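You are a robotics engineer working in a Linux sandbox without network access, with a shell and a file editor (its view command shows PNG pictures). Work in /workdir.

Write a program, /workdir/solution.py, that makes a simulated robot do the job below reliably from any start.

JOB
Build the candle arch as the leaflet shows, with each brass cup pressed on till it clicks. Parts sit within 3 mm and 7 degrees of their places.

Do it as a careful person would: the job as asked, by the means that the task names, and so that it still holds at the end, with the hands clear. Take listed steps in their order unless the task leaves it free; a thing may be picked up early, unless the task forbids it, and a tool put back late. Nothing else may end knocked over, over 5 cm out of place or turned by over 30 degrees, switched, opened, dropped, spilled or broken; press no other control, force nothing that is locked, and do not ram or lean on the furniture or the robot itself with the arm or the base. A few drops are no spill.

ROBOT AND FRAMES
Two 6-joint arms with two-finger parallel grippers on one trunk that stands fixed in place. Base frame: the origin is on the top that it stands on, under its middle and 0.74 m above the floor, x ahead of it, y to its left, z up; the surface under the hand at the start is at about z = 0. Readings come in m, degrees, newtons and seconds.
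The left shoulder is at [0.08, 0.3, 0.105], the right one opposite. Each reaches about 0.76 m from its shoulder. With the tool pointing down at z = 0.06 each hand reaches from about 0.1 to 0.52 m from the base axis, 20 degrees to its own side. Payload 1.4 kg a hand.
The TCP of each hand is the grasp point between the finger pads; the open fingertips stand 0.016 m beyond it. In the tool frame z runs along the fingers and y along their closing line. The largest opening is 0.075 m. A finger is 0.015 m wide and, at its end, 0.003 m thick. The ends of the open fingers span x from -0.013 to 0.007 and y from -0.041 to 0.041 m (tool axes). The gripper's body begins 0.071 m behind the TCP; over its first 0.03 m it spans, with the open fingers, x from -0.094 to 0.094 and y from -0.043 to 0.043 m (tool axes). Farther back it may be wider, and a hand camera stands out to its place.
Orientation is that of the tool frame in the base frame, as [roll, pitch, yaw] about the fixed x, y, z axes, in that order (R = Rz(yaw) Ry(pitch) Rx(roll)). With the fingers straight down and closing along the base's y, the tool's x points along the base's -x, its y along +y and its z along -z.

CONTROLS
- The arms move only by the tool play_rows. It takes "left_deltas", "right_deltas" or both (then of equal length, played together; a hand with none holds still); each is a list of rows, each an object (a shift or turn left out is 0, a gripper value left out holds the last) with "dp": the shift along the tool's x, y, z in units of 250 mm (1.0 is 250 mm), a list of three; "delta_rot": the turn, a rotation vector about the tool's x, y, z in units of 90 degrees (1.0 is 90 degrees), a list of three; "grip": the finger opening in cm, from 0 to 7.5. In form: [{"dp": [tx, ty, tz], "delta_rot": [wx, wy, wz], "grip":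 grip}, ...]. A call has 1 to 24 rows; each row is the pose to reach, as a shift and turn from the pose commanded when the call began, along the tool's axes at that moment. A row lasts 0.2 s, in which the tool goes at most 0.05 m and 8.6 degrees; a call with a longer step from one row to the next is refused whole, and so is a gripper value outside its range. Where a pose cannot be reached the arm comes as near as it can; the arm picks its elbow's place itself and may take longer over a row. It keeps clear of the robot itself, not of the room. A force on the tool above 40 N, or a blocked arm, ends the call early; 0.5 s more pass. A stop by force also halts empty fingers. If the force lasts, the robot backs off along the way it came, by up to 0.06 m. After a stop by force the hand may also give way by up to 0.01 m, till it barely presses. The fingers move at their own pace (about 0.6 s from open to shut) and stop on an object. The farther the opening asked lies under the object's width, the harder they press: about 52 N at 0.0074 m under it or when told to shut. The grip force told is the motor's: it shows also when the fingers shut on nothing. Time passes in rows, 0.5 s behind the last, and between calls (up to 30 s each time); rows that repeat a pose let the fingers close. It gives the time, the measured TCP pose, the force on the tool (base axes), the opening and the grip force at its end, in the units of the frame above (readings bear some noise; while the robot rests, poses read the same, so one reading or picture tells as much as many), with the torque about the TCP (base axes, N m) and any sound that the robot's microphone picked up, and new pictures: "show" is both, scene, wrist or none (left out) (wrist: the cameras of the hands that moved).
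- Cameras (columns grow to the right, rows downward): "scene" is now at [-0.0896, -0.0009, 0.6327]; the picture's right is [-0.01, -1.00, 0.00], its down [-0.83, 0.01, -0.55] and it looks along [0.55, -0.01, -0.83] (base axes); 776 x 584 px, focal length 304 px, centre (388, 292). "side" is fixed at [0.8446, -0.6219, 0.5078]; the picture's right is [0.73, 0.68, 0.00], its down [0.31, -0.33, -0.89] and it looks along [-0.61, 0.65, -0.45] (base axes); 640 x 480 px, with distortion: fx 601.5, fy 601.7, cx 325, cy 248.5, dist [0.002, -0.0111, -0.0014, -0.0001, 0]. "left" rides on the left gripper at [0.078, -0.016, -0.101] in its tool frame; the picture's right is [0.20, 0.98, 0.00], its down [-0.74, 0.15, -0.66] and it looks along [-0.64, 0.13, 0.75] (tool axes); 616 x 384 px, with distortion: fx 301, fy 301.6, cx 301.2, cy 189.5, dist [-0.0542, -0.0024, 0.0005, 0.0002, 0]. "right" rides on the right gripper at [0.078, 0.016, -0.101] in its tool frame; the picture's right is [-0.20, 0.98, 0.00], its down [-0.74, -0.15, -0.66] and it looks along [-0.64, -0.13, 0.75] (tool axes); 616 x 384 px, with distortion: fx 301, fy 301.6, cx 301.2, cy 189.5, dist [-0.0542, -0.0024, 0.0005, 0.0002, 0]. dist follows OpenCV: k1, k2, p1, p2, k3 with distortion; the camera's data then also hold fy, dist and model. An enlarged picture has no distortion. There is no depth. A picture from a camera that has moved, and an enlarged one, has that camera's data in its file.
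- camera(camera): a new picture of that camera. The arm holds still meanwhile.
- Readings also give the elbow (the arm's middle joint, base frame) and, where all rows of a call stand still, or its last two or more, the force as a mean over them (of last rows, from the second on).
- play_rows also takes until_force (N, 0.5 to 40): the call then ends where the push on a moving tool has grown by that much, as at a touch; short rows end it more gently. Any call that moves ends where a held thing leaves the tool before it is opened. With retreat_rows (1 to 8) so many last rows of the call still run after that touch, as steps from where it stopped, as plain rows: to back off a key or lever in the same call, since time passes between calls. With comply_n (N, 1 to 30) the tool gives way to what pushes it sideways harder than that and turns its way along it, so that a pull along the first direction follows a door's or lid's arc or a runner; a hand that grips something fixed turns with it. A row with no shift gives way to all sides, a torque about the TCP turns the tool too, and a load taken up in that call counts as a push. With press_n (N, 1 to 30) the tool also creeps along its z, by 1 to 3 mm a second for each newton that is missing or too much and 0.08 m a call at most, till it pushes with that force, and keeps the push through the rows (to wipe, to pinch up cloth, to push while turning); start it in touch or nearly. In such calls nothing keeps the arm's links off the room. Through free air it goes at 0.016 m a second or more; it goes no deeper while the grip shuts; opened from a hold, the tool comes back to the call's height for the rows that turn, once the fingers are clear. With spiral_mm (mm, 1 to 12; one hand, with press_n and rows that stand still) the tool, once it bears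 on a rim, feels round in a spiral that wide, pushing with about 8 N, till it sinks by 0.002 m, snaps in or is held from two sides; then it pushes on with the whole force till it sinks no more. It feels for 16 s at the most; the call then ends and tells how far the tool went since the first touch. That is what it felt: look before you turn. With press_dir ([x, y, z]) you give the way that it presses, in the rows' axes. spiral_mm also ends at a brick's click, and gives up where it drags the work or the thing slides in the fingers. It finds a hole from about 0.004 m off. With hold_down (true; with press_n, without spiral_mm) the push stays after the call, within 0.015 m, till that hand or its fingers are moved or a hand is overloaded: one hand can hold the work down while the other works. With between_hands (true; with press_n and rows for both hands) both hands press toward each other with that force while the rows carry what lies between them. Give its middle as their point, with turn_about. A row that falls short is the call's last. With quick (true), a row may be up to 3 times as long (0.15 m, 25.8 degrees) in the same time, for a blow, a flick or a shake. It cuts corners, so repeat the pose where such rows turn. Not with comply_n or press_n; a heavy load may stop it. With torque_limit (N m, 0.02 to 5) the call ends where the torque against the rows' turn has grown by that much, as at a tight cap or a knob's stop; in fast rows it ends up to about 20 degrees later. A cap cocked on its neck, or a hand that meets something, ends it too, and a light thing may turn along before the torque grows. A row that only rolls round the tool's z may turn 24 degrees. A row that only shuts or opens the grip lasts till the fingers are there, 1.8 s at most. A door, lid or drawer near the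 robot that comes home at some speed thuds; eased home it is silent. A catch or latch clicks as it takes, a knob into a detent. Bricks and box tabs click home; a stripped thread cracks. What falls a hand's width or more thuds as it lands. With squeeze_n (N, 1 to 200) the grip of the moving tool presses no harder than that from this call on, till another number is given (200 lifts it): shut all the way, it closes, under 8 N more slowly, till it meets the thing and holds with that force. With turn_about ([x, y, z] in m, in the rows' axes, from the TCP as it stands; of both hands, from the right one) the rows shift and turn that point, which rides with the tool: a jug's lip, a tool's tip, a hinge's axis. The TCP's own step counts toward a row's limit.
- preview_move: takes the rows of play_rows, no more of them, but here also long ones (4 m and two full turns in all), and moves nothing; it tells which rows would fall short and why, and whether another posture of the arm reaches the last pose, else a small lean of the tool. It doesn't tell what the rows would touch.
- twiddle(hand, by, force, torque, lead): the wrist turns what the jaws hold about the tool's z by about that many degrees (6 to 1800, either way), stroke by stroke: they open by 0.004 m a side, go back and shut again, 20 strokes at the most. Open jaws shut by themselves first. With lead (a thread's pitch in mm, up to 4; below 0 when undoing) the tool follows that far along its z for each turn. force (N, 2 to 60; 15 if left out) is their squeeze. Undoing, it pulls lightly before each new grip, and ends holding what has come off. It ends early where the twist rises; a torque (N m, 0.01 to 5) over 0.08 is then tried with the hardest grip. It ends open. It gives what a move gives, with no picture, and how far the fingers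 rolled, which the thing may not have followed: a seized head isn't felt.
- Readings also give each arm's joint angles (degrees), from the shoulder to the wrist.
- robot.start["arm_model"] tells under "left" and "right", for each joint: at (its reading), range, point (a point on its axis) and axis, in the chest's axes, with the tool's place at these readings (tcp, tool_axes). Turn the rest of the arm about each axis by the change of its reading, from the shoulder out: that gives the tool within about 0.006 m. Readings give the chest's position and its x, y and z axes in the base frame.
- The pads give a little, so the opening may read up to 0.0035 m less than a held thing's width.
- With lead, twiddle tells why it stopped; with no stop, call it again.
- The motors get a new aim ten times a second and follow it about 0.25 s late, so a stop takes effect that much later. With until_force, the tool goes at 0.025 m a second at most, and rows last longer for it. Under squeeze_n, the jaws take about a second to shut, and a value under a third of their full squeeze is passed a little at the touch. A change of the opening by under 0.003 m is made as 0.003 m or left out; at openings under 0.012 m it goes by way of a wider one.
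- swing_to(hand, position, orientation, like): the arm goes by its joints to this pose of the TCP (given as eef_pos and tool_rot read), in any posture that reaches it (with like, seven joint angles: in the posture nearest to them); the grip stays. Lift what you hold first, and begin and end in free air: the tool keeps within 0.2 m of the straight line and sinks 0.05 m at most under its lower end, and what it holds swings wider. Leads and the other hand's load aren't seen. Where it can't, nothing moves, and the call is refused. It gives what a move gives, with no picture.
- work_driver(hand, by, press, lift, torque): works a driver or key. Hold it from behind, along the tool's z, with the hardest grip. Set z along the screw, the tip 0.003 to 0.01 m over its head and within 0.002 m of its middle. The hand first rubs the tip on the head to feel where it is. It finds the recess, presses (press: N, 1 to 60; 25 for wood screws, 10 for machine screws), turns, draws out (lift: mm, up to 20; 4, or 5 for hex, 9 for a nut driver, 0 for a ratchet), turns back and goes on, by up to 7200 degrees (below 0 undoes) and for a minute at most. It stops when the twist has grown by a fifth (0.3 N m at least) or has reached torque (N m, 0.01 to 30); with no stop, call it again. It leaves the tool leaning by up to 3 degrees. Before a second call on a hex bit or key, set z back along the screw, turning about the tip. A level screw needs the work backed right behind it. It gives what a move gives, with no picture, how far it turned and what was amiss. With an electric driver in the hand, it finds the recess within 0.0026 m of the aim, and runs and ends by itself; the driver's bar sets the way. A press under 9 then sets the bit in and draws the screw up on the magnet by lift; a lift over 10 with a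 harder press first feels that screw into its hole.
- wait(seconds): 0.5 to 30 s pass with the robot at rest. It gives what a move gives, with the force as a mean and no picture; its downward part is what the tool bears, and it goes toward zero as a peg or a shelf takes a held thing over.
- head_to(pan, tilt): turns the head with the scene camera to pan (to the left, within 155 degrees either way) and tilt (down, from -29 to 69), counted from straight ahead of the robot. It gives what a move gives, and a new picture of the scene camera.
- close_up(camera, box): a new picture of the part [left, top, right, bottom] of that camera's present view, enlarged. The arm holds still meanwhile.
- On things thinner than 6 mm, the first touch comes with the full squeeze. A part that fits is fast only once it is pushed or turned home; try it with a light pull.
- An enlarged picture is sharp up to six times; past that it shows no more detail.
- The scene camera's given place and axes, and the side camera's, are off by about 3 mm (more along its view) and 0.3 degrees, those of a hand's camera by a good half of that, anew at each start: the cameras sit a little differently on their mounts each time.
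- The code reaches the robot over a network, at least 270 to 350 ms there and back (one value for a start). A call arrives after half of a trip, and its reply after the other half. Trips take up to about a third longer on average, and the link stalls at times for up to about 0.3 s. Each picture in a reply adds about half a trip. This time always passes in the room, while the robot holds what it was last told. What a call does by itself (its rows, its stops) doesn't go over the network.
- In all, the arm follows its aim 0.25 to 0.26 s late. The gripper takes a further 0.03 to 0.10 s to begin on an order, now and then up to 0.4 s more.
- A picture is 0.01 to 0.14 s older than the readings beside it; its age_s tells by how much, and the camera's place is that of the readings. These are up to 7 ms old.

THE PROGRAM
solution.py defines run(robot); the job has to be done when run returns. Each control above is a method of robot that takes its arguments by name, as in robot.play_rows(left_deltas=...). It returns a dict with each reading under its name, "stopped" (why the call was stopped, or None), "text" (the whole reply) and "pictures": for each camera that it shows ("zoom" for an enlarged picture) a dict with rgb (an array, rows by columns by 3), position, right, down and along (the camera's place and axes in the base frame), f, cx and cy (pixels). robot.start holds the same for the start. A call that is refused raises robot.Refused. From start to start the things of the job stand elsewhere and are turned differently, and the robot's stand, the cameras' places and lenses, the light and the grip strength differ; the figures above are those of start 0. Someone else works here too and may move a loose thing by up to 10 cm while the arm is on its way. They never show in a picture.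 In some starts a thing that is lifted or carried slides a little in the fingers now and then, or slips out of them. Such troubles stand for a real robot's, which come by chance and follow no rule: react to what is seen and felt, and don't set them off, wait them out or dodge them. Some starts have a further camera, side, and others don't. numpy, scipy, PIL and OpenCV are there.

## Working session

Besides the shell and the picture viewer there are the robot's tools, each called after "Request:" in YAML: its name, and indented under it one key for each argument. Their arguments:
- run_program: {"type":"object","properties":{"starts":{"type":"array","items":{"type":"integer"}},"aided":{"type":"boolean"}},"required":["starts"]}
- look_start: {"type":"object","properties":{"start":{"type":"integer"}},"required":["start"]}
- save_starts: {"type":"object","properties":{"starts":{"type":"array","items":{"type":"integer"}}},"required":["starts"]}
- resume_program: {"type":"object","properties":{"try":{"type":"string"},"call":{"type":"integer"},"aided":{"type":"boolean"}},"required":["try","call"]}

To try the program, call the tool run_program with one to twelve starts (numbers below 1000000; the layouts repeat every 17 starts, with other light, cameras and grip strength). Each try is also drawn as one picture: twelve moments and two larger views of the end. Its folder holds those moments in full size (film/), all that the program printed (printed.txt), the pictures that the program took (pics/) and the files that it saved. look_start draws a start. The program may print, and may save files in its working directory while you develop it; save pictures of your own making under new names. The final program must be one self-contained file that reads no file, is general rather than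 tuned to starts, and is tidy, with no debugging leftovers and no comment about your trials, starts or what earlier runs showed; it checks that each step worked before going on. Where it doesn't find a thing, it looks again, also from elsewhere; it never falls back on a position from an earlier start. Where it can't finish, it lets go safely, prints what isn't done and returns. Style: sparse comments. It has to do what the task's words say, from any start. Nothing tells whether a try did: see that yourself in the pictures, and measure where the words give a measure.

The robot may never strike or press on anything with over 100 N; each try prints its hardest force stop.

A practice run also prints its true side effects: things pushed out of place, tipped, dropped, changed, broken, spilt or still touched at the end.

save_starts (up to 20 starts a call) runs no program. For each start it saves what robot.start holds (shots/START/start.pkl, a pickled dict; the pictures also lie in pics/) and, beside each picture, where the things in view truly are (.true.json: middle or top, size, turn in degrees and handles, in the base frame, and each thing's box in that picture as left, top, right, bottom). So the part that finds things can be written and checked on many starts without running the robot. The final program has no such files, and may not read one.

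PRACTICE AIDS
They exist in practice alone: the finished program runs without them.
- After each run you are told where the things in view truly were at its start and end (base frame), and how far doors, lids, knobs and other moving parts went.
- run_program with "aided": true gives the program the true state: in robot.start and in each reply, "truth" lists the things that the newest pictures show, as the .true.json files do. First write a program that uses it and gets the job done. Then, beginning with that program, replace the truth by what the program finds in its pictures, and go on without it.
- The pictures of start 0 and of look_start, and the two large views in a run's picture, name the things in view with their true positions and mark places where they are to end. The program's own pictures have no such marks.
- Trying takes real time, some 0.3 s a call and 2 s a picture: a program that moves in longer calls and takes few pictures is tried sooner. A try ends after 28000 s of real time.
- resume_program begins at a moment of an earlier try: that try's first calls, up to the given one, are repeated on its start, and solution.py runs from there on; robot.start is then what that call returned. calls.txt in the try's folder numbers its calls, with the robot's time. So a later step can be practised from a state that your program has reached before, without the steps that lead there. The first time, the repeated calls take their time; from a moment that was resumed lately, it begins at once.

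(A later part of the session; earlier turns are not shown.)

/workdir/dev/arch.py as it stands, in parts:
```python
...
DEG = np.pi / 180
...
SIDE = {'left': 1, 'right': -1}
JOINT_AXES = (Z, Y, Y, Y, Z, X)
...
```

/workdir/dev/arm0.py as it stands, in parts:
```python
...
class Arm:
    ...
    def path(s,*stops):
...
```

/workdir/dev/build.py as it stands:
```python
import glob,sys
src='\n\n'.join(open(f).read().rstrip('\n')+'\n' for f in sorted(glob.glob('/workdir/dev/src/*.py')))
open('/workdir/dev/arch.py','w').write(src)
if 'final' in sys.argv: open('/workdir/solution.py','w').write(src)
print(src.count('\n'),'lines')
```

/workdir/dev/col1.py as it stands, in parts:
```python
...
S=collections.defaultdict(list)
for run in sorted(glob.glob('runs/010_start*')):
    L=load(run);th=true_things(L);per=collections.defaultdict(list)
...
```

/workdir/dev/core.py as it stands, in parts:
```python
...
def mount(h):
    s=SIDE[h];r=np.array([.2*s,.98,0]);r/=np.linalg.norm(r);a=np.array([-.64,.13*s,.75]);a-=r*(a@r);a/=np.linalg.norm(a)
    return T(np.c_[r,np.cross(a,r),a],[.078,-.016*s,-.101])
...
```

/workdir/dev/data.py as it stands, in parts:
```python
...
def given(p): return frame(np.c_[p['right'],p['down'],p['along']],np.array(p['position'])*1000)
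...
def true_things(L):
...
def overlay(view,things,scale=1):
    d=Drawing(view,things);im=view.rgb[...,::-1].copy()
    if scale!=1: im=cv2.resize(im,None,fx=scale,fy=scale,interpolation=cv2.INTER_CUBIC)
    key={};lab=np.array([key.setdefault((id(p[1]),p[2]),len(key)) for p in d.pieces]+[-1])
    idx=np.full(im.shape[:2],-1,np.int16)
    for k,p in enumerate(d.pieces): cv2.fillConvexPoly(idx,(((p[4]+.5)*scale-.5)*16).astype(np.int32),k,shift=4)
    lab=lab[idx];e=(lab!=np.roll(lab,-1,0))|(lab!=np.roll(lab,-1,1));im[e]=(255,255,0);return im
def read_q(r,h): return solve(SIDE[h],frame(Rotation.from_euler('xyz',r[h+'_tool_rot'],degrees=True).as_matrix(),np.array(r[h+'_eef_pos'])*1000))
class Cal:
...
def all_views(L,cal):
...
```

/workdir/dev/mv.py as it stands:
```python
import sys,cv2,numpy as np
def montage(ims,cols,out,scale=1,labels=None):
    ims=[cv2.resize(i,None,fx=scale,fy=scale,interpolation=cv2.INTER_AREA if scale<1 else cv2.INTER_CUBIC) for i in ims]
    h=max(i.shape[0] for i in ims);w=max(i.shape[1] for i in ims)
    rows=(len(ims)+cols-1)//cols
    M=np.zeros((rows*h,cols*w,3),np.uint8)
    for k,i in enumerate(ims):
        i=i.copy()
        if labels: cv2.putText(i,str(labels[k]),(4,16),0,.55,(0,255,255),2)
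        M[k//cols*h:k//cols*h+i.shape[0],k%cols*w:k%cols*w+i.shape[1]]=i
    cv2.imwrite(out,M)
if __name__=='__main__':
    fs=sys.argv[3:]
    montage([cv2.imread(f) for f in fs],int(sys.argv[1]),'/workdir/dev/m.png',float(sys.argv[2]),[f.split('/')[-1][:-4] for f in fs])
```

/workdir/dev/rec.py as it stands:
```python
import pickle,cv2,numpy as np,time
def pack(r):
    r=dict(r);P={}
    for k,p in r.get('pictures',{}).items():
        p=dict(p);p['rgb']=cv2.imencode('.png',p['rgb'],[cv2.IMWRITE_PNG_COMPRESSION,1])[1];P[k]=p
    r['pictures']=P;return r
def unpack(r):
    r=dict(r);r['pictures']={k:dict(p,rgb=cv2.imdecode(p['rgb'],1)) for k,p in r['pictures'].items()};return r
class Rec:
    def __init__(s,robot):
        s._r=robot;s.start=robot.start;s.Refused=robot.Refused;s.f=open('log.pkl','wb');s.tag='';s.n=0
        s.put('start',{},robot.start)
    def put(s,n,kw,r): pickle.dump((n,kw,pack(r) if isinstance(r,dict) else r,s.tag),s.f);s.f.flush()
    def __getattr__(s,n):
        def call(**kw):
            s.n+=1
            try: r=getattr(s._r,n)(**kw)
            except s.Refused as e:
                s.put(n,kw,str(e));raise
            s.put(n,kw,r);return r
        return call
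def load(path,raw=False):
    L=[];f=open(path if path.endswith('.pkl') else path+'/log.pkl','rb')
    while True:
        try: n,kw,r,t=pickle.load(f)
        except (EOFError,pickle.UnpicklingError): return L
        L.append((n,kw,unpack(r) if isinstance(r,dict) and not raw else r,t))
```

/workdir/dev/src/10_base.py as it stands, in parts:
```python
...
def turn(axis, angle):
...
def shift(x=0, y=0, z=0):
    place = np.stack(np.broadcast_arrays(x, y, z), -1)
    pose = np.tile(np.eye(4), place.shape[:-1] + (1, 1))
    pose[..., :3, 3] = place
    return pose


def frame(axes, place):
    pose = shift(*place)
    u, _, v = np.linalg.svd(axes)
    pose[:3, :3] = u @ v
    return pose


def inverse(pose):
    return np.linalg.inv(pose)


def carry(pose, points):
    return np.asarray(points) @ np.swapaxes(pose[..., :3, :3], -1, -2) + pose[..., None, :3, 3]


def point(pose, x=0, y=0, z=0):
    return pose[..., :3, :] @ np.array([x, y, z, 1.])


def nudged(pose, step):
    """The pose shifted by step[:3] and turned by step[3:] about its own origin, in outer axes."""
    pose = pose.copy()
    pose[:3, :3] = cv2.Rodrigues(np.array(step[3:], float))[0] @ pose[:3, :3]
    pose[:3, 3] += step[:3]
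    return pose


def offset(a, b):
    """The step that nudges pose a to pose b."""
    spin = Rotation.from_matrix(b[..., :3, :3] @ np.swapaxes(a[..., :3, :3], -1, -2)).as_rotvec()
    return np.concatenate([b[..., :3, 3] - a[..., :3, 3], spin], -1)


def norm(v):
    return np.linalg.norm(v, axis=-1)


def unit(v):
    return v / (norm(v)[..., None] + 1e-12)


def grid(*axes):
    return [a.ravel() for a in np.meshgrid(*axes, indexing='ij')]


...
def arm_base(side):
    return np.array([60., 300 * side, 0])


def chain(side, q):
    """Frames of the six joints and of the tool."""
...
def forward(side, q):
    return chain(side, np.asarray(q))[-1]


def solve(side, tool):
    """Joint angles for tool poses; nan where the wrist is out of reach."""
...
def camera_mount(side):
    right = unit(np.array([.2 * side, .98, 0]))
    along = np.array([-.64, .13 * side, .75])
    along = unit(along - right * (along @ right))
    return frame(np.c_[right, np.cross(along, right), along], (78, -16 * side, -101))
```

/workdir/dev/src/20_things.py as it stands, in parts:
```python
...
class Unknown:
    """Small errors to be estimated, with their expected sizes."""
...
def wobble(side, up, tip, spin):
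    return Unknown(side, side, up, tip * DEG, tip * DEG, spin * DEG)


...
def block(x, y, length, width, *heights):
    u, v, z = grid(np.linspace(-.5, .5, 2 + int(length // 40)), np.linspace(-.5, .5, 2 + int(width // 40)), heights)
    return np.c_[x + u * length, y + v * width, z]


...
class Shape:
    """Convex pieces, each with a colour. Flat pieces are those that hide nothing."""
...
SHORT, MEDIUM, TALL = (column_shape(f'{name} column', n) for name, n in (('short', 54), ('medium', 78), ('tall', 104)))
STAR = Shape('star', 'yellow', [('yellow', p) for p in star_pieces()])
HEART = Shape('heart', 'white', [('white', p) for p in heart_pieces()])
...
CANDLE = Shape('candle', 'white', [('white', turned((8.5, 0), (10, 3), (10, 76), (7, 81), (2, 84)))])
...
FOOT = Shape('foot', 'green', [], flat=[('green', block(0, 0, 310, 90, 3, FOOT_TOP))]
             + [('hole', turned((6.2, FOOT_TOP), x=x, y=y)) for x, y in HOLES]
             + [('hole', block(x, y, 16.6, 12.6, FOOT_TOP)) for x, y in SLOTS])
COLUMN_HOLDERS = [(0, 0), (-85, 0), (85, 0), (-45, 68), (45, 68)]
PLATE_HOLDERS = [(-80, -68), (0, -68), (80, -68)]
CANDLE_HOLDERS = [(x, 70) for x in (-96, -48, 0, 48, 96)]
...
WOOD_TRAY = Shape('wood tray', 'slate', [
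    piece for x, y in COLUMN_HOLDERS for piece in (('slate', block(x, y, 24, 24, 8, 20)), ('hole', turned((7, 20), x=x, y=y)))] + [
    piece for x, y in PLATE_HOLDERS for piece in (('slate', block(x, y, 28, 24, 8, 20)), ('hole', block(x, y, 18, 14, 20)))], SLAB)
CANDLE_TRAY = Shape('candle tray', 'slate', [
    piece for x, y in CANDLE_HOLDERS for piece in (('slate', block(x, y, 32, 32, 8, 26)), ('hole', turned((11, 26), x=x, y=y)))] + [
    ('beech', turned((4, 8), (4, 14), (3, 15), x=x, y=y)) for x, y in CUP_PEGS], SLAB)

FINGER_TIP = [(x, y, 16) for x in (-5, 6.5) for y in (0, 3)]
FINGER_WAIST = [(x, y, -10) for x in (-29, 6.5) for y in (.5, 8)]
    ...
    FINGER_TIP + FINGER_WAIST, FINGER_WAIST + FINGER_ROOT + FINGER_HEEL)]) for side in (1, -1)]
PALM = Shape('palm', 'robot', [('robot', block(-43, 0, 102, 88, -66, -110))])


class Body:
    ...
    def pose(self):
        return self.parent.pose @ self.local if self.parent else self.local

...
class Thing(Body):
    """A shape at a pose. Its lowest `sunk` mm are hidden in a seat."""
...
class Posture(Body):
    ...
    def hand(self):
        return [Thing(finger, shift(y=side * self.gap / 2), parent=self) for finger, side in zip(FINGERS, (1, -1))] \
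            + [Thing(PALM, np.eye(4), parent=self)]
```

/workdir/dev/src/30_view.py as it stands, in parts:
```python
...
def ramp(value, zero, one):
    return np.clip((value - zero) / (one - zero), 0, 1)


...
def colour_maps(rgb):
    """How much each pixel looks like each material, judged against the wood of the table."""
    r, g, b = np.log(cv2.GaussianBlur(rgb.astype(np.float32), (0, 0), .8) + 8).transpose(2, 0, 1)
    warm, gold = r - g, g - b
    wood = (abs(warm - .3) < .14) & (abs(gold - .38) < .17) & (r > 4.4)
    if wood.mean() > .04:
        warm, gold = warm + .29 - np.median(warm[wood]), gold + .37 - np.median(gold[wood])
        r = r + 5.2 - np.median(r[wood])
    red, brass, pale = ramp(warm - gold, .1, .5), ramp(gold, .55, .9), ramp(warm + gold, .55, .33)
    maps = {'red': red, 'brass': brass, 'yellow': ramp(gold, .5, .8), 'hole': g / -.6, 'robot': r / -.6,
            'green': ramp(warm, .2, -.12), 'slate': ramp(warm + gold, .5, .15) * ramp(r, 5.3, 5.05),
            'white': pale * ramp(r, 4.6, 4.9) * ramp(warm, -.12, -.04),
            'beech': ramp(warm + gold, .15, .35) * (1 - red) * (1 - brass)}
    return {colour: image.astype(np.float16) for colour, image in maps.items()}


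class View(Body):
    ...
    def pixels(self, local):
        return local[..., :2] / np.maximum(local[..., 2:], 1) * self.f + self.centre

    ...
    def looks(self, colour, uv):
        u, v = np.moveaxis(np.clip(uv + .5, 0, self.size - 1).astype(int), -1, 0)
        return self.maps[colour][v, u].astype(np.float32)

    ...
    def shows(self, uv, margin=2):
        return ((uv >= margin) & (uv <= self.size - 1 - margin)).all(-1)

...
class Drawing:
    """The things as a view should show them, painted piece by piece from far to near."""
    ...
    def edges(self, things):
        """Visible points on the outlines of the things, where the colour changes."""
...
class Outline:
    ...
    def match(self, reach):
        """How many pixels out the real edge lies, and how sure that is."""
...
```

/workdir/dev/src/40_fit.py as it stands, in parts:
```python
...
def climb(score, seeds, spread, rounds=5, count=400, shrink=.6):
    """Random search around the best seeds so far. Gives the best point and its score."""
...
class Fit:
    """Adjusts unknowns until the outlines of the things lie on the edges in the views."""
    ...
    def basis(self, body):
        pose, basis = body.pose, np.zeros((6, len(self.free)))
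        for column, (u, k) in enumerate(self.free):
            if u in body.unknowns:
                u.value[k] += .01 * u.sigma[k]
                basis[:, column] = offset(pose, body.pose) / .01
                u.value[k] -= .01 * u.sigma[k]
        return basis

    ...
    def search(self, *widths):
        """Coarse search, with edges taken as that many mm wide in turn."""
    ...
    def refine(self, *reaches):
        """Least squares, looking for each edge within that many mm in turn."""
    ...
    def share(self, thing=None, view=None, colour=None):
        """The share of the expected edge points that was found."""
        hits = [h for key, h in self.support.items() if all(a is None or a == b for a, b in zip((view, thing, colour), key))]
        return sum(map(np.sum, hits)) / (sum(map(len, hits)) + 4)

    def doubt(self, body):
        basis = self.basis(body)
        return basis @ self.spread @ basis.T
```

View /workdir/dev/m.png

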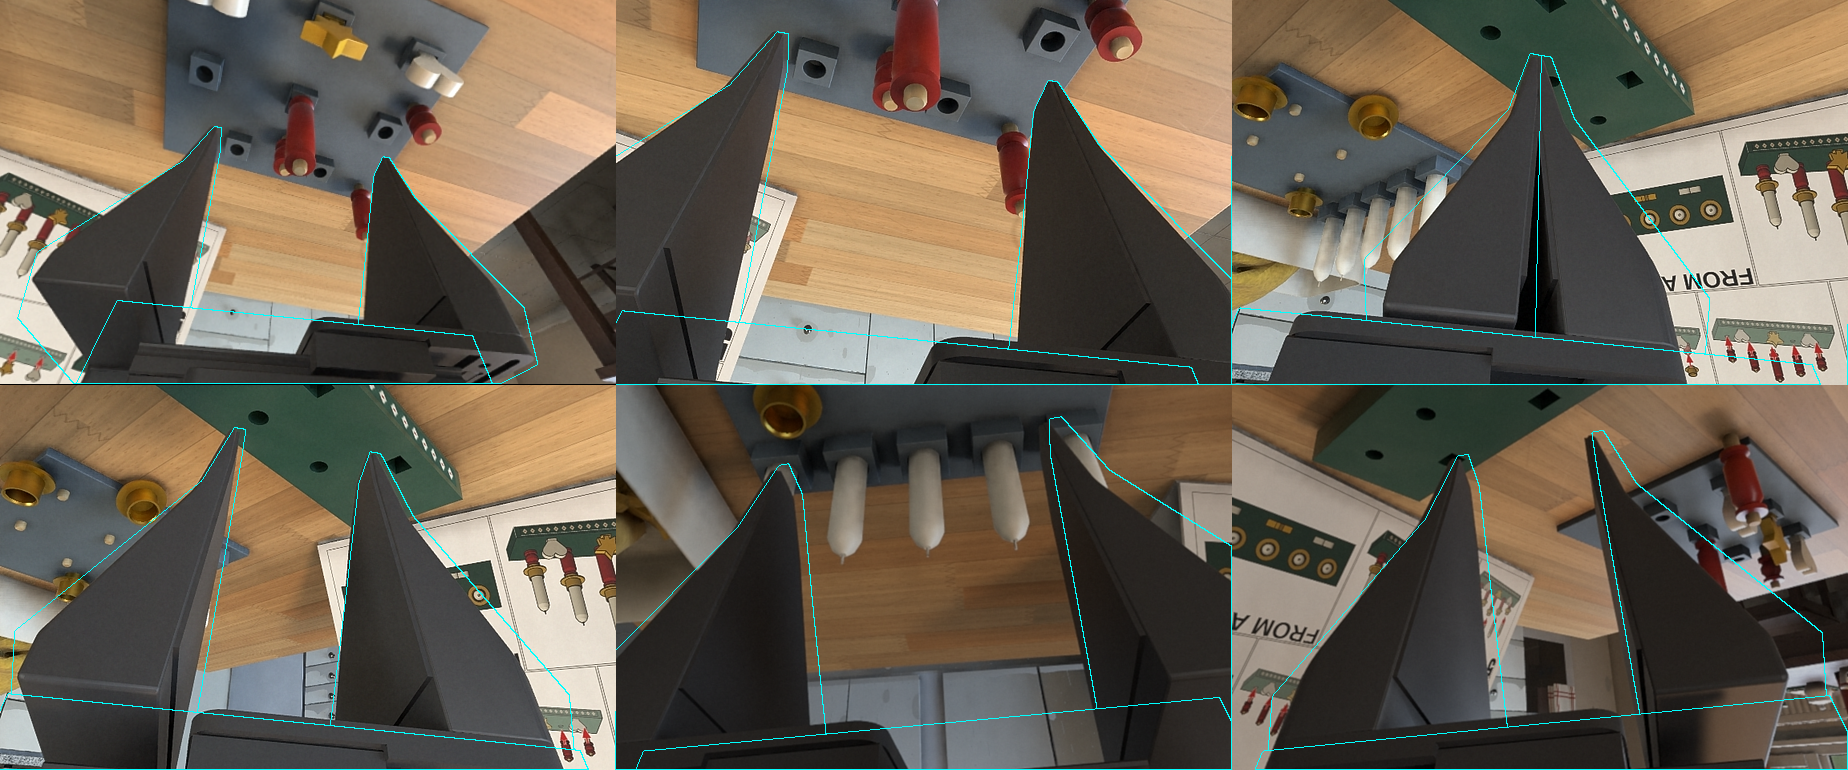

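```bash
cd /workdir; python3 - <<'EOF'
import sys,time;sys.path.insert(0,'/workdir/dev')
from data import *
K=np.array([1,1,1,DEG,DEG,DEG])
for s in (3,7,11,16):
    L=load(f'runs/010_start{s}',True)
    for h in SIDE:
        B=[]
        for n,k,r,t in L:
            if h in r['pictures'] and h+'_eef_pos' in r:
                B.append(offset(camera_mount(SIDE[h]),inverse(forward(SIDE[h],read_q(r,h)))@given(r['pictures'][h]))/K)
        B=np.array(B);p=L[0][2]['pictures'][h];print(s,h,B.mean(0),B.std(0),p['f'],p['cx'],p['cy'])
L=load(f'runs/010_start3',True);h='left'
for n,k,r,t in L[5:18]:
    if 'left_eef_pos' in r: last=r
    for c,p in r['pictures'].items():
        if k.get('camera',c)==h:
            qj=np.array(last['left_joint angles']);qj=np.array([-qj[0],qj[1],qj[3]-90,qj[4],qj[5]-90,-qj[6]])
            print(t,c,(solve(1,given(p)@inverse(camera_mount(1)))-read_q(last,h))/DEG,qj-read_q(last,h)/DEG,p['position'].tolist(),p['along'].tolist())
EOF
```

```text
3 left [-0.31 -0.49  0.53  0.03 -0.   -0.23] [0.43 0.39 0.14 0.04 0.04 0.03] 301.0 301.2 189.5
3 right [ 0.18 -0.21  0.18  0.03  0.03  0.12] [0.58 0.57 0.17 0.05 0.05 0.03] 301.0 301.2 189.5
7 left [-0.17 -0.48  0.5   0.01  0.06 -0.22] [0.36 0.33 0.21 0.04 0.03 0.04] 301.0 301.2 189.5
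7 right [ 0.12 -0.1   0.1  -0.02  0.03  0.11] [0.43 0.56 0.29 0.03 0.06 0.02] 301.0 301.2 189.5
11 left [ 0.28 -0.06  0.51  0.05 -0.02 -0.15] [0.43 0.6  0.22 0.02 0.04 0.04] 301.0 301.2 189.5
11 right [0.11 0.63 0.37 0.05 0.04 0.2 ] [0.82 0.67 0.15 0.04 0.07 0.03] 301.0 301.2 189.5
16 left [-0.13  0.41  0.44 -0.02  0.02 -0.12] [0.5  0.45 0.16 0.03 0.04 0.03] 301.0 301.2 189.5
16 right [-0.52  0.58  0.59 -0.02  0.01  0.23] [0.7  0.45 0.21 0.03 0.05 0.03] 301.0 301.2 189.5
left view 0 left [ 0.04 -0.17  0.26 -0.07 -0.05 -0.16] [ 0.08 -0.08  0.08 -0.02 -0.03  0.04] [0.304, 0.2181, 0.2638] [0.1036, 0.702, -0.7045]
left view 1 left [ 0.02 -0.06  0.2  -0.13 -0.08 -0.19] [ 0.02 -0.02  0.02  0.   -0.01  0.01] [0.2101, 0.3012, 0.2642] [0.6794, 0.2392, -0.6937]
left open zoom [ 0.02 -0.07  0.2  -0.13 -0.07 -0.2 ] [ 0.02 -0.02  0.02  0.   -0.01  0.01] [0.2101, 0.3012, 0.2642] [0.6795, 0.2395, -0.6935]
left view 2 left [-0.2   0.02  0.07 -0.09  0.01 -0.44] [-0.02  0.02  0.05 -0.08  0.04 -0.03] [0.2226, 0.4323, 0.2591] [0.5507, -0.4984, -0.6696]
left view 3 left [-0.11  0.08  0.01 -0.19 -0.05 -0.37] [-0.   -0.08  0.09 -0.1  -0.06 -0.01] [0.3012, 0.2086, 0.2452] [-0.0104, -0.8275, -0.5614]
left view 4 left [ 0.    0.15 -0.06 -0.11 -0.01 -0.2 ] [-0.03  0.05 -0.03 -0.03  0.07  0.07] [0.1423, 0.1635, 0.2298] [0.6518, -0.5792, -0.4895]
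left gap 0 zoom [-0.07  0.13 -0.04 -0.12  0.02 -0.29] [-0.03 -0.04 -0.02 -0.05  0.02 -0.03] [0.1425, 0.1628, 0.2293] [0.6562, -0.5793, -0.4834]
left gap 36 zoom [-0.08  0.1   0.01 -0.15  0.01 -0.32] [-0.04 -0.05  0.01 -0.07  0.03 -0.05] [0.1425, 0.1628, 0.2293] [0.6563, -0.5794, -0.4833]
left view 5 left [-0.01  0.07  0.01 -0.12 -0.03 -0.28] [-0.01 -0.01  0.07 -0.11 -0.02  0.  ] [0.125, 0.0777, 0.2537] [0.7327, -0.3084, -0.6067]
```

```bash
cd /workdir; cat > dev/fingers.py <<'EOF'
import sys,time;sys.path.insert(0,'/workdir/dev')
from data import *
from scipy.sparse import lil_matrix
# params: xnear, then per station z,yin,yout,xfar
P=np.array([6.2, 15.5,0,2.6,-5, 3,.3,4.5,-17, -14,.8,9,-32, -48,2,23,-65, -55,2.4,24.5,-72.])
def pieces(P,side):
    S=[[(x,y*side,z) for x in (xf,P[0]) for y in (yi,yo)] for z,yi,yo,xf in P[1:].reshape(-1,4)]
    return [np.array(S[0]+S[1]),np.array(S[1]+S[2]),np.array(S[2]+S[3]+S[4])]
G=[]
for run in sorted(glob.glob('runs/010_start*')):
    L=load(run);cal=Cal();V=all_views(L,cal)
    for h in SIDE:
        vs=[v for v in V if v.cam==h and ('open' in v.tag or 'gap' in v.tag) and v.f>400]
        base=np.mean([offset(camera_mount(SIDE[h]),v.base) for v in V if v.cam==h],0)*[0,0,0,1,1,1]
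        for v in vs:
            v.base=nudged(camera_mount(SIDE[h]),base);v.maps={'robot':v.maps['robot']}
        G.append((cal.mount[h],vs))
for it,reach in enumerate((3,1.5,.8,.5)):
    D=[]
    for gi,(m,vs) in enumerate(G):
        for v in vs:
            for t,side in zip(v.cover[:2],(1,-1)):
                t.shape=Shape('f','robot',[('robot',p) for p in pieces(P,side)])
                for o in Drawing(v,[]).edges([t]):
                    miss,sure=o.match(reach);k=(sure>.7)&(o.uv[:,1]<300)
                    D.append((gi,v,side,(o.uv+o.normal*miss[:,None])[k]))
    def res(x):
        p=x[:len(P)];M=x[len(P):].reshape(-1,6);out=[];pc={s:pieces(p,s) for s in (1,-1)}
        for gi,v,side,uv in D:
            B=inverse(nudged(v.base,M[gi]*G[gi][0].sigma))@shift(y=side*v.parent.gap/2);d=[]
            for q in pc[side]:
                w=v.pixels(carry(B,q));w=w[cv2.convexHull(w.astype(np.float32),returnPoints=False).ravel()]
                n=unit((np.roll(w,-1,0)-w)[:,::-1]*(1,-1));d.append((uv@n.T-(w*n).sum(1)).max(1))
            out.append(np.min(d,0))
        return np.r_[np.concatenate(out)/1.0,M.ravel()*3,(p-P0)/np.r_[1,1,.2,1,2,[.2,1,2,2]*4]]
    if it==0: P0=P.copy();M=np.zeros(len(G)*6)
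    gi=np.concatenate([np.full(len(d[3]),d[0]) for d in D]);S=lil_matrix((len(gi)+len(M)+len(P),len(P)+len(M)));S[:,:len(P)]=1
    for g in range(len(G)): S[np.flatnonzero(gi==g)[:,None],len(P)+6*g+np.arange(6)]=1
    for k in range(len(M)): S[len(gi)+k,len(P)+k]=1
    r=least_squares(res,np.r_[P,M],jac_sparsity=S,loss='soft_l1',max_nfev=12,diff_step=None)
    P,M=r.x[:len(P)],r.x[len(P):]
    for g,(m,vs) in enumerate(G): m.value=M[6*g:6*g+6]*m.sigma
    print(P[0],P[1:].reshape(-1,4).round(2).tolist(),np.median(abs(r.fun[:len(gi)])),flush=True)
M=M.reshape(-1,6)*G[0][0].sigma/[1,1,1,DEG,DEG,DEG];print(M[0::2].mean(0),M[1::2].mean(0),M.std(0))
montage([overlay(v,[]) for g in (G[4],G[7]) for v in g[1]],3,'dev/m.png',1)
EOF
time python3 dev/fingers.py
```

```text
7.687986014112005 [[14.01, -0.38, 1.84, -4.26], [1.88, -0.17, 4.01, -16.49], [-13.83, 0.64, 6.94, -30.13], [-48.13, 2.79, 21.49, -62.77], [-57.76, 3.19, 24.33, -71.56]] 0.5580195885255677
8.111146520624386 [[13.78, -0.45, 1.76, -3.98], [1.79, -0.25, 3.96, -15.96], [-13.8, 0.55, 6.77, -29.57], [-48.36, 3.01, 21.31, -62.63], [-57.51, 3.28, 24.11, -69.86]] 0.5315198085078237
8.104241885671197 [[13.65, -0.45, 1.73, -3.99], [1.65, -0.27, 3.94, -15.82], [-13.89, 0.57, 6.73, -29.57], [-48.05, 3.35, 21.05, -63.15], [-56.86, 3.22, 24.07, -68.93]] 0.501502270857884
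8.08991194491437 [[13.55, -0.46, 1.76, -3.91], [1.6, -0.27, 3.93, -15.81], [-13.92, 0.57, 6.72, -29.52], [-47.98, 3.4, 20.96, -63.27], [-57.02, 3.24, 24.13, -68.86]] 0.49754189797877757
[-0.7   0.9   1.06  0.14  0.08  0.12] [ 0.37  0.36 -0.02 -0.18  0.07 -0.26] [1.38 1.14 1.51 0.18 0.07 0.23]
real	0m27.614s
user	0m27.250s
sys	0m0.752s
```

```bash
cd /workdir/dev/src
python3 - <<'EOF'
s=open('20_things.py').read()
i=s.index('FINGER_TIP');j=s.index('PALM =')
s=s[:i]+'''FINGER_CUTS = [[(x, y, z) for x in (back, 8.1) for y in (inner, outer)] for z, inner, outer, back in (
    (13.6, -.45, 1.75, -3.9), (1.6, -.25, 3.9, -15.8), (-13.9, .55, 6.7, -29.5), (-48, 3.4, 21, -63), (-57, 3.2, 24, -69))]
FINGERS = [Shape('finger', 'robot', [('robot', np.vstack(FINGER_CUTS[a:b]) * (1, side, 1)) for a, b in ((0, 2), (1, 3), (2, 5))])
           for side in (1, -1)]
'''+s[j:]
s=s.replace("""PALM = Shape('palm', 'robot', [('robot', block(-43, 0, 102, 88, -66, -110))])""","""PALM = Shape('palm', 'robot', [('robot', block(-43, 0, 102, 88, -66, -110))])""")
s=s.replace("""            + [Thing(PALM, np.eye(4), parent=self)]""","""            + [Thing(Shape('palm', 'robot', [('robot', block(-42, 0, 102, max(88, self.gap + 54), -60, -110))]), np.eye(4), parent=self)]""")
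s=s.replace("""PALM = Shape('palm', 'robot', [('robot', block(-43, 0, 102, 88, -66, -110))])\n""","")
open('20_things.py','w').write(s)
s=open('40_fit.py').read()
s=s.replace("""        pose, basis = body.pose, np.zeros((6, len(self.free)))""","""        pose, unknowns, basis = body.pose, body.unknowns, np.zeros((6, len(self.free)))""").replace("if u in body.unknowns:","if u in unknowns:")
s+='''

def flat_pose(where):
    return shift(where[..., 0], where[..., 1]) @ turn(Z, where[..., 2])


def ring(length, width, z, x=0):
    points = block(x, 0, length, width, z)
    return points[(abs(points[:, 0] - x) > length / 2 - 1) | (abs(points[:, 1]) > width / 2 - 1)]


def locate(view, template, apart=(), turns=180):
    """The best place on the table for a template of (colour, weight, points), away from the given poses."""
    back = inverse(view.pose)

    def score(where):
        to_camera, total = back @ flat_pose(where), 0
        for colour, weight, points in template:
            uv = view.pixels(carry(to_camera, points))
            total = total + weight * np.where(view.shows(uv), view.looks(colour, uv), .5).mean(1)
        return total - sum(norm(where[:, :2] - pose[:2, 3]) < 140 for pose in apart)
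    seeds = np.column_stack(grid(np.arange(140, 660, 20), np.arange(-760, 761, 20), np.arange(0, turns, 12) * DEG))
    where, value = climb(score, seeds, (9, 9, 5 * DEG))
    return flat_pose(where), value
'''
open('40_fit.py','w').write(s)
s=open('30_view.py').read()
s=s.replace("""            'beech': ramp(warm + gold, .15, .35) * (1 - red) * (1 - brass)}""","""            'beech': ramp(warm + gold, .15, .35) * (1 - red) * (1 - brass), 'wood': (1 - pale) * (1 - red) * (1 - brass)}""")
open('30_view.py','w').write(s)
EOF
cat > ../cal1.py <<'EOF'
import sys,time;sys.path.insert(0,'/workdir/dev')
from data import *
import pickle
K=np.array([1,1,1,DEG,DEG,DEG])
FOOT_T=[('green',1,block(0,0,290,75,28)),('wood',1,ring(345,130,12))]
TRAY_T=[('slate',1,block(0,0,225,195,8)),('wood',.7,ring(265,235,4))]
def stock(tray):
    if tray.shape is WOOD_TRAY: return [Thing(s,shift(*p,8),parent=tray,sunk=14) for s,p in zip((HEART,STAR,HEART,TALL),PLATE_HOLDERS+COLUMN_HOLDERS)]
    return [Thing(CANDLE,shift(*p,8),parent=tray,sunk=14) for p in CANDLE_HOLDERS]
def survey(run,verbose=True):
    L=load(run);cal=Cal();V=all_views(L,cal);t0=time.time()
    base={h:inverse(forward(SIDE[h],read_q(L[0][2],h)))@given(L[0][2]['pictures'][h]) for h in SIDE}
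    for v in V:
        if v.cam!='scene': v.base=frame(base[v.cam][:3,:3],camera_mount(SIDE[v.cam])[:3,3])
    S=[v for v in V if v.cam=='scene'];tiles=S[1:]
    def tried(shape,pose):
        t=Thing(shape,pose,wobble(6,0,0,2));th=[t]+(stock(t) if shape is not FOOT else [])
        f=Fit(tiles,th,[t.error]).refine(6,3,1.5)
        return (f.share(colour='hole') if shape is FOOT else np.mean([f.share(x) for x in th])),th
    p,sc=locate(S[0],FOOT_T);r=sorted([tried(FOOT,p@turn(Z,a)) for a in (0,np.pi)],key=lambda x:-x[0]);th=r[0][1];out=[(sc,r[0][0],r[1][0])]
    ap=[p]
    for k in range(2):
        p,sc=locate(S[0],TRAY_T,ap);ap.append(p)
        r=sorted([tried(s,p@turn(Z,a)) for s in (WOOD_TRAY,CANDLE_TRAY) for a in (0,np.pi)],key=lambda x:-x[0]);th+=r[0][1];out.append((sc,r[0][0],r[1][0]))
    t1=time.time();un=[cal.scene]+[t.error for t in th]
    Fit(tiles,th,un).refine(2,1)
    fing=[];allv=list(tiles)
    for h in SIDE:
        H=[v for v in V if v.cam==h and v.f<400]
        Fit(H,th,[cal.zero[h]]).search(14,7,3)
        u=[cal.zero[h],cal.mount[h]]+[v.parent.error for v in H];un+=u
        f=Fit(H,th,u).refine(5,3);allv+=H
    t2=time.time()
    f=Fit(allv,th,un).refine(3,2,1.2,.8);t3=time.time()
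    T={t.shape:t for t in true_things(L)}
    err=[offset(T[t.shape].pose,t.pose)[[0,1,5]]/K[[0,1,5]] for t in th if t.parent is None]
    if verbose: print(run[-7:],np.array(out).round(2).tolist(),'%.1f %.1f %.1f'%(t1-t0,t2-t1,t3-t2),'err',*err,'\n    share',np.array([f.share(view=v) for v in allv]),'post',np.std([v.parent.error.value/K for v in allv[3:]],0))
    return L,cal,V,th,allv,un
if __name__=='__main__':
  for run in sorted(glob.glob('runs/010_start*')):
    L,cal,V,th,allv,un=survey(run);res={}
    for h in SIDE:
        m1=cal.mount[h].value.copy();H=[v for v in V if v.cam==h];cal.mount[h].value[:]=0
        Fit(H,[t for v in H for t in v.cover[:2]],[cal.mount[h]]).refine(3,1.5,.7,.5)
        print('   ',h,'zero',cal.zero[h].value/DEG,'mount',m1/K,'fing',cal.mount[h].value/K);res[h]=(m1,cal.mount[h].value.copy());cal.mount[h].value=m1
    pickle.dump(res,open(run+'/mounts.pkl','wb'))
EOF
cd /workdir; python3 dev/build.py; time python3 dev/cal1.py 2>&1 | cut -c1-230
```

```text
572 lines
_start0 [[1.92, 0.97, 0.0], [1.56, 0.75, 0.3], [1.48, 0.86, 0.11]] 0.9 1.4 1.1 err [ 5.43 10.77  1.4 ] [-3.11 10.26  1.57] [14.08  9.94  1.6 ] 
    share [0.77 0.89 0.84 0.7  0.88 0.82 0.82 0.85 0.78 0.75 0.84 0.83 0.76 0.67 0.69 0.71 0.79] post [0.69 0.61 0.61 0.17 0.15 0.13]
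    left zero [ 2.3   0.4   0.53  0.12 -1.43  2.66] mount [-2.11  2.23  0.19 -0.2  -0.14 -0.05] fing [-2.12  2.36  2.61  0.01  0.08 -0.02]
    right zero [ 1.23 -0.32  0.1  -3.7   1.65  2.11] mount [ 2.31  1.12 -2.54  0.07 -0.28 -0.02] fing [ 2.52  0.57 -1.69 -0.18 -0.01 -0.19]
_start1 [[2.0, 0.97, 0.0], [1.59, 0.76, 0.27], [1.44, 0.8, 0.1]] 0.9 1.3 1.0 err [3.01 6.36 1.18] [-1.1   7.04  0.72] [7.52 6.56 0.7 ] 
    share [0.76 0.91 0.87 0.76 0.86 0.87 0.83 0.87 0.87 0.78 0.85 0.83 0.7  0.45 0.7  0.72 0.88] post [0.64 0.71 0.78 0.24 0.14 0.12]
    left zero [ 0.77  0.86 -0.09  0.67  0.59  2.65] mount [-0.06  0.3   0.58 -0.02 -0.34 -0.  ] fing [-0.99  0.32  1.54  0.23 -0.02 -0.07]
    right zero [ 0.54 -0.59  0.78 -2.13  0.22  4.96] mount [ 1.15 -0.43 -0.84  0.   -0.17  0.02] fing [ 1.27 -1.39  0.55 -0.13 -0.01 -0.08]
start10 [[2.0, 0.98, 0.08], [1.59, 0.76, 0.3], [1.48, 0.82, 0.12]] 0.9 1.4 1.1 err [-2.29 10.01  1.18] [-9.47 11.21  1.35] [ 4.99 10.69  1.33] 
    share [0.78 0.9  0.84 0.1  0.24 0.15 0.88 0.91 0.79 0.73 0.8  0.85 0.77 0.21 0.24 0.24 0.05] post [0.8  0.64 0.64 0.12 0.13 0.19]
    left zero [ 2.3   0.56  0.24  3.54  0.23 -1.12] mount [-0.6   0.62 -0.53 -0.03 -0.22 -0.02] fing [-1.63  0.47 -1.43  0.12 -0.06  0.04]
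    right zero [ 2.86 -4.76  3.32 -4.8  -1.7  -1.59] mount [-0.76  2.38 -0.73 -0.13 -0.16 -0.07] fing [ 1.2   1.5  -0.86 -0.23 -0.02 -0.17]
start11 [[1.97, 0.97, 0.0], [1.49, 0.88, 0.15], [1.48, 0.67, 0.25]] 0.9 1.3 1.1 err [2.57 9.46 2.04] [12.75  9.91  2.42] [-8.69 10.62  1.91] 
    share [0.77 0.91 0.81 0.74 0.74 0.83 0.95 0.82 0.8  0.87 0.82 0.79 0.78 0.72 0.85 0.77 0.78] post [0.49 0.64 0.91 0.29 0.04 0.15]
    left zero [ 2.16  0.2   0.33  0.03 -0.78  0.98] mount [-1.38 -1.96  0.08 -0.04 -0.24  0.06] fing [-1.61 -2.22  1.18  0.11  0.04  0.09]
    right zero [ 2.66  1.51 -0.13 -4.51 -1.83  3.22] mount [ 0.46  1.06 -4.44 -0.13 -0.34 -0.02] fing [-0.6   0.13  1.07 -0.32  0.12 -0.11]
start13 [[2.0, 0.98, 0.0], [1.61, 0.76, 0.27], [1.49, 0.8, 0.12]] 0.9 1.3 1.1 err [ 5.3  -4.33 -0.19] [ 7.45 -3.64 -0.84] [ 3.27 -3.6  -0.6 ] 
    share [0.78 0.88 0.85 0.89 0.86 0.84 0.79 0.9  0.83 0.84 0.77 0.9  0.73 0.76 0.67 0.71 0.87] post [0.35 0.45 0.67 0.23 0.11 0.17]
    left zero [ 0.22  0.56 -0.54 -1.42 -2.71  2.69] mount [-0.    1.24 -0.58 -0.05 -0.17 -0.03] fing [-0.26  1.55 -0.19  0.17 -0.05 -0.04]
    right zero [ 0.31  0.29 -0.04 -0.65 -2.14  0.02] mount [ 0.23  1.56 -0.59  0.11 -0.12 -0.04] fing [ 0.57  0.54  0.45 -0.15  0.1  -0.23]
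start14 [[2.0, 0.98, 0.0], [1.62, 0.77, 0.29], [1.47, 0.85, 0.1]] 0.9 1.4 1.1 err [-0.18  4.1   0.96] [-4.17  5.06  0.96] [7.08 4.03 0.95] 
    share [0.81 0.83 0.83 0.67 0.85 0.83 0.93 0.76 0.85 0.76 0.75 0.88 0.71 0.81 0.92 0.79 0.86] post [0.9  0.72 0.53 0.25 0.11 0.12]
    left zero [-0.38  0.26 -0.03  0.87  2.97 -1.91] mount [-0.66 -0.27 -0.53 -0.17 -0.13  0.01] fing [-0.01  0.12 -1.16  0.16 -0.05 -0.08]
    right zero [ 1.58  0.35 -0.65 -1.38 -1.24 -2.59] mount [-0.36  4.03 -0.66  0.14 -0.27 -0.11] fing [ 0.06  2.52 -1.91 -0.23 -0.07 -0.27]
start16 [[2.0, 0.95, 0.0], [1.52, 0.59, 0.2], [1.49, 0.88, 0.09]] 0.8 1.3 1.0 err [6.85 4.29 1.15] [2.67 4.7  0.73] [10.31  4.1   0.68] 
    share [0.71 0.94 0.89 0.7  0.74 0.76 0.88 0.88 0.82 0.63 0.82 0.81 0.81 0.68 0.74 0.68 0.8 ] post [0.52 0.42 0.45 0.17 0.1  0.14]
    left zero [ 0.4  -0.04  0.5  -1.41  0.37  2.09] mount [-2.81  1.75  1.38 -0.08 -0.15 -0.03] fing [-2.3   1.87  3.47  0.09  0.06 -0.01]
    right zero [ 0.51  0.15 -0.38 -2.85  1.34 -2.51] mount [-0.72  0.93 -0.84  0.21 -0.16 -0.03] fing [-0.   -0.12 -0.48 -0.08 -0.01 -0.26]
_start2 [[2.0, 0.98, 0.0], [1.57, 0.75, 0.28], [1.49, 0.76, 0.11]] 0.8 1.3 1.0 err [-10.76  -7.86  -1.7 ] [ 0.99 -9.17 -2.23] [-23.31  -9.22  -2.17] 
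    share [0.77 0.84 0.85 0.75 0.84 0.81 0.93 0.8  0.9  0.83 0.85 0.86 0.86 0.37 0.81 0.75 0.64] post [0.59 0.53 0.83 0.24 0.11 0.15]
    left zero [-2.42  0.55 -0.27 -1.31  0.85 -0.18] mount [ 2.35  1.51  0.35 -0.12 -0.15 -0.05] fing [1.9  2.25 1.4  0.14 0.06 0.01]
    right zero [-2.62 -0.14  0.81  3.6   1.68  1.67] mount [ 1.1   1.   -0.98 -0.15 -0.02 -0.02] fing [ 1.23  1.15 -2.56 -0.15  0.09 -0.33]
_start3 [[2.0, 0.98, 0.0], [1.51, 0.74, 0.27], [1.48, 0.76, 0.07]] 0.8 1.3 1.0 err [3.52 3.27 1.01] [-1.14  4.73  0.83] [8.03 3.97 0.78] 
    share [0.75 0.83 0.84 0.04 0.07 0.12 0.92 0.91 0.84 0.74 0.84 0.86 0.78 0.72 0.78 0.64 0.85] post [0.49 0.76 0.84 0.18 0.1  0.11]
    left zero [ 0.97  0.96 -0.03  1.44  1.14  1.92] mount [-2.57  0.27  0.7  -0.15 -0.05  0.01] fing [-1.34  0.9   1.13  0.02  0.05  0.09]
    right zero [ 1.42  0.2   0.08 -2.1  -0.66 -1.63] mount [ 0.67  3.26 -1.29  0.05 -0.26 -0.09] fing [ 0.86  1.93 -0.23 -0.2   0.01 -0.27]
_start6 [[2.0, 0.98, 0.0], [1.57, 0.69, 0.23], [1.45, 0.78, 0.12]] 0.8 1.3 1.0 err [4.67 4.67 0.26] [0.6  5.08 0.33] [7.83 4.71 0.59] 
    share [0.7  0.82 0.87 0.7  0.89 0.78 0.82 0.88 0.85 0.85 0.79 0.82 0.79 0.06 0.08 0.05 0.05] post [0.42 0.61 0.58 0.22 0.11 0.14]
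    left zero [ 0.24  1.67 -1.31  2.22  2.89  1.72] mount [-1.33 -0.95 -0.32  0.   -0.02  0.03] fing [-0.8  -0.14 -0.17  0.25  0.06  0.1 ]
    right zero [-1.97 -3.52  2.39 -5.58  0.82 -0.91] mount [-2.   -0.    2.61 -0.18  0.05 -0.01] fing [-2.44 -0.41  1.34 -0.31  0.08 -0.12]
_start7 [[2.0, 0.98, 0.0], [1.53, 0.7, 0.27], [1.49, 0.86, 0.1]] 0.9 1.3 1.1 err [-2.35  0.59  0.22] [-5.17  1.35  0.55] [1.29 1.33 0.55] 
    share [0.76 0.92 0.84 0.78 0.78 0.8  0.92 0.76 0.74 0.66 0.72 0.7  0.69 0.73 0.8  0.65 0.75] post [0.78 0.62 0.64 0.21 0.09 0.15]
    left zero [ 0.54 -0.32  0.75  0.37  1.27 -8.23] mount [ 1.91 -0.47 -0.53 -0.01 -0.17 -0.01] fing [ 1.98 -0.52  0.05  0.11  0.01  0.13]
    right zero [ 0.46  0.93 -0.62  0.24 -0.13  0.17] mount [ 0.42 -0.21 -1.18 -0.05 -0.39  0.01] fing [-0.15 -0.6  -1.32 -0.27 -0.01 -0.03]
_start9 [[2.0, 0.98, 0.0], [1.58, 0.73, 0.29], [1.47, 0.79, 0.1]] 0.8 1.3 1.0 err [-2.85  2.42  0.6 ] [-6.31  2.68  0.67] [1.36 1.94 0.68] 
    share [0.77 0.91 0.79 0.63 0.73 0.76 0.93 0.82 0.84 0.66 0.75 0.76 0.79 0.73 0.79 0.74 0.8 ] post [0.61 0.69 0.54 0.24 0.09 0.21]
    left zero [ 0.37  0.15  0.02  1.28  0.99 -1.82] mount [ 0.28  0.98 -1.56 -0.16 -0.21 -0.03] fing [-0.03  1.98 -2.93  0.15  0.01 -0.04]
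    right zero [ 1.24  0.04  0.18 -0.98 -1.37 -1.9 ] mount [ 0.27  2.76 -1.23  0.22 -0.13 -0.07] fing [ 0.9   0.96 -1.74 -0.13  0.03 -0.31]
real	0m49.235s
user	0m59.507s
sys	0m1.263s
```

```bash
cd /workdir; cat > dev/cal2.py <<'EOF'
import sys,time;sys.path.insert(0,'/workdir/dev')
from cal1 import *
out={}
for run in sorted(glob.glob('runs/010_start*')):
    L=load(run);cal=Cal();V=all_views(L,cal);th=true_things(L)
    base={h:inverse(forward(SIDE[h],read_q(L[0][2],h)))@given(L[0][2]['pictures'][h]) for h in SIDE}
    for t in th: t.error=wobble(.35,0,0,.35)
    tiles=[v for v in V if v.tag=='tile']
    Fit(tiles,th,[cal.scene]).search(4,2).refine(3,1.5);Fit(tiles,th,[cal.scene]+[t.error for t in th]).refine(1.5,1,.7)
    sh=[]
    for v in V:
        if v.cam=='scene' or v.f>400: continue
        v.base=frame(base[v.cam][:3,:3],camera_mount(SIDE[v.cam])[:3,3]);po=v.parent
        po.zero=Unknown(*np.array([1,1,1,3,2,5])*DEG);po.error=wobble(2,2,.3,.3)
        Fit([v],th,[po.zero]).search(14,7,3);f=Fit([v],th,[po.zero,po.error]).refine(5,3,2,1.2,.8)
        sh.append(f.share())
        out.setdefault((run[9:],v.cam),[]).append(dict(q=po.read,base=v.base,pose=v.pose,cov=f.doubt(v),share=f.share(),tag=v.tag,zero=po.zero.value))
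    print(run[-7:],cal.scene.value/K,np.array(sh))
pickle.dump(out,open('dev/cal2.pkl','wb'))
EOF
python3 dev/cal2.py; cat > dev/cal3.py <<'EOF'
import sys;sys.path.insert(0,'/workdir/dev')
from data import *
import pickle
K=np.array([1,1,1,DEG,DEG,DEG]);D=pickle.load(open('dev/cal2.pkl','rb'))
def torque(side,q):
    F=chain(side,q);m=[(1.3,point(F[1],0,0,130)),(1.0,point(F[2],130,0,50)),(.45,point(F[3],50,0,0)),(.4,point(F[4],30,0,0)),(.75,point(F[6],-30,0,-80))]
    return np.array([sum(mm*9.81*np.cross(p-F[j][:3,3],[0,0,-1])@F[j][:3,JOINT_AXES[j]] for mm,p in m[max(0,j-1):]) for j in range(6)])/1000
def fit(name,sg,show=False):
    R=[];Xs=[]
    for (s,h),V in D.items():
        V=[v for v in V if v['share']>.6];side=SIDE[h]
        for v in V: v['t']=torque(side,v['q'])
        def err(x,v):
            x=x*sg;q=v['q']+x[:6]*DEG+x[18:24]*DEG*v['t']+x[24:30]*(v['q']-np.array([0,0,0,1.2,0,0]))
            return offset(v['pose'],nudged(shift(*arm_base(side)),x[12:18]*K)@shift(*-arm_base(side))@forward(side,q)@nudged(v['base'],x[6:12]*K))
        W=[np.linalg.inv(np.linalg.cholesky(v['cov']+np.diag((np.array([.6,.6,.6,.12,.12,.12])*K)**2))) for v in V]
        r=least_squares(lambda x:np.r_[np.concatenate([w@err(x,v) for w,v in zip(W,V)]),x],np.zeros(30))
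        R+=[err(r.x,v)/K for v in V];Xs.append(r.x*sg)
    R=np.array(R);Xs=np.array(Xs);print(name,'rms',np.sqrt((R**2).mean(0)));u=sg>0
    if show: print('  L mean',Xs[0::2].mean(0)[u],'\n  R mean',Xs[1::2].mean(0)[u],'\n  std   ',Xs.std(0)[u])
    return Xs
b=np.r_[1,1,1,3,2,5,1.8,1.8,1.8,.2,.2,.2,np.zeros(18)]
if __name__=='__main__':
    fit('base',b,1)
    s=b.copy();s[12:15]=5;fit('+shift',s,1)
    s=b.copy();s[15:17]=.5;fit('+tilt',s,1)
    s=b.copy();s[19:24]=[.2,.2,1,1,1];fit('+sag',s,1)
    s=b.copy();s[24:30]=.02;fit('+gain',s,1)
EOF
python3 dev/cal3.py
```

```text
_start0 [ 1.53 -3.78 -1.44 -0.27 -0.15 -0.03] [0.73 0.85 0.84 0.8  0.81 0.83 0.79 0.78 0.8  0.7  0.71 0.74 0.73 0.81]
_start1 [-1.89 -1.27  0.65 -0.17 -0.09  0.01] [0.85 0.86 0.9  0.84 0.85 0.85 0.81 0.83 0.8  0.68 0.77 0.74 0.73 0.85]
start10 [-0.73 -2.31 -2.23 -0.38 -0.18 -0.12] [0.81 0.85 0.85 0.87 0.85 0.8  0.77 0.75 0.8  0.75 0.77 0.86 0.75 0.9 ]
start11 [-1.15 -1.61  0.92 -0.04 -0.08  0.1 ] [0.8  0.83 0.89 0.9  0.84 0.83 0.87 0.82 0.83 0.76 0.79 0.88 0.77 0.86]
start13 [-1.65  1.56  0.83  0.12 -0.1  -0.04] [0.89 0.87 0.87 0.8  0.87 0.79 0.85 0.74 0.83 0.71 0.8  0.69 0.71 0.87]
start14 [-0.76  0.72  1.26  0.06  0.01  0.1 ] [0.76 0.89 0.9  0.93 0.8  0.87 0.79 0.71 0.83 0.71 0.85 0.89 0.81 0.85]
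start16 [-1.87  0.4   0.1   0.24 -0.36 -0.02] [0.72 0.83 0.81 0.85 0.83 0.79 0.63 0.8  0.79 0.81 0.67 0.76 0.67 0.81]
_start2 [-0.58 -0.89  3.71  0.06  0.01 -0.03] [0.84 0.89 0.84 0.88 0.78 0.9  0.87 0.85 0.84 0.84 0.84 0.78 0.76 0.94]
_start3 [-4.01  1.56  4.33 -0.37  0.02  0.37] [0.77 0.88 0.88 0.91 0.88 0.84 0.81 0.79 0.82 0.74 0.77 0.81 0.69 0.82]
_start6 [-5.12 -1.01  4.06  0.18  0.1  -0.1 ] [0.79 0.89 0.81 0.83 0.87 0.84 0.9  0.77 0.78 0.76 0.76 0.79 0.79 0.87]
_start7 [-2.    2.34  0.57 -0.05 -0.17 -0.02] [0.76 0.85 0.83 0.91 0.75 0.77 0.68 0.78 0.71 0.65 0.71 0.8  0.67 0.78]
_start9 [ 1.32 -0.62 -2.6   0.   -0.17  0.2 ] [0.72 0.81 0.81 0.94 0.82 0.83 0.7  0.72 0.74 0.78 0.78 0.84 0.76 0.79]
base rms [3.23 3.73 2.23 0.45 0.43 0.19]
  L mean [-0.13  0.49 -0.03  0.39  0.51 -0.03 -0.82  0.45  0.27 -0.12 -0.14 -0.01] 
  R mean [ 1.09 -1.11  0.87 -1.7  -0.72  1.11  0.96  0.84  0.55 -0.07 -0.32 -0.02] 
  std    [1.26 1.55 1.19 1.97 1.66 2.66 1.74 1.34 3.36 0.14 0.17 0.04]
+shift rms [0.96 0.64 1.28 0.39 0.33 0.19]
  L mean [-0.    0.39 -0.66  1.13  0.5   0.09 -0.7   0.49 -0.6  -0.09 -0.14 -0.01  0.7  -1.29 -3.82] 
  R mean [ -0.     0.5   -0.79  -1.91  -0.34   0.04   0.15   1.49  -2.05   0.    -0.16  -0.04 -11.71   0.15  -2.29] 
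  std    [ 0.38  0.62  0.75  2.72  1.5   2.8   1.4   1.31  1.21  0.09  0.1   0.04 11.32  2.4   2.  ]
+tilt rms [1.77 2.49 1.48 0.4  0.3  0.18]
  L mean [ 0.21  0.82  0.09  0.22  0.11  0.23 -1.13  0.86 -0.02 -0.03 -0.11 -0.02  0.24 -0.62] 
  R mean [ 0.51  0.02  1.06 -2.13  0.02  0.71  0.21  0.78  0.36 -0.07 -0.17 -0.02  0.14 -1.54] 
  std    [0.75 0.91 1.03 2.08 1.32 2.7  1.56 1.26 2.51 0.12 0.11 0.04 0.24 0.93]
+sag rms [2.82 3.66 1.54 0.41 0.4  0.19]
  L mean [-0.14 -0.14 -0.37  0.29  0.5  -0.04 -1.05  0.53  0.35 -0.11 -0.11 -0.01  0.08  0.08  0.28  0.32  0.22] 
  R mean [ 1.1  -2.64  0.07 -1.65 -0.71  1.1   0.56  0.84  0.91 -0.11 -0.18 -0.02  0.18  0.19 -0.43  1.1  -0.06] 
  std    [1.27 2.23 0.86 1.82 1.66 2.66 1.65 1.33 2.97 0.15 0.16 0.04 0.12 0.13 0.88 0.71 0.35]
+gain rms [2.3  2.6  1.68 0.39 0.39 0.39]
  L mean [-0.18  0.33 -0.    0.48  0.52 -0.05 -0.95  0.49  0.43 -0.09 -0.13 -0.01 -0.    0.01 -0.   -0.01 -0.   -0.  ] 
  R mean [ 0.85 -1.67  0.92 -1.6  -0.65  1.05  0.42  0.95  1.64 -0.06 -0.24 -0.02  0.01  0.04  0.02  0.   -0.02  0.  ] 
  std    [1.1  1.7  1.15 1.95 1.65 2.64 1.67 1.26 2.37 0.15 0.13 0.04 0.01 0.03 0.02 0.02 0.02 0.  ]
```

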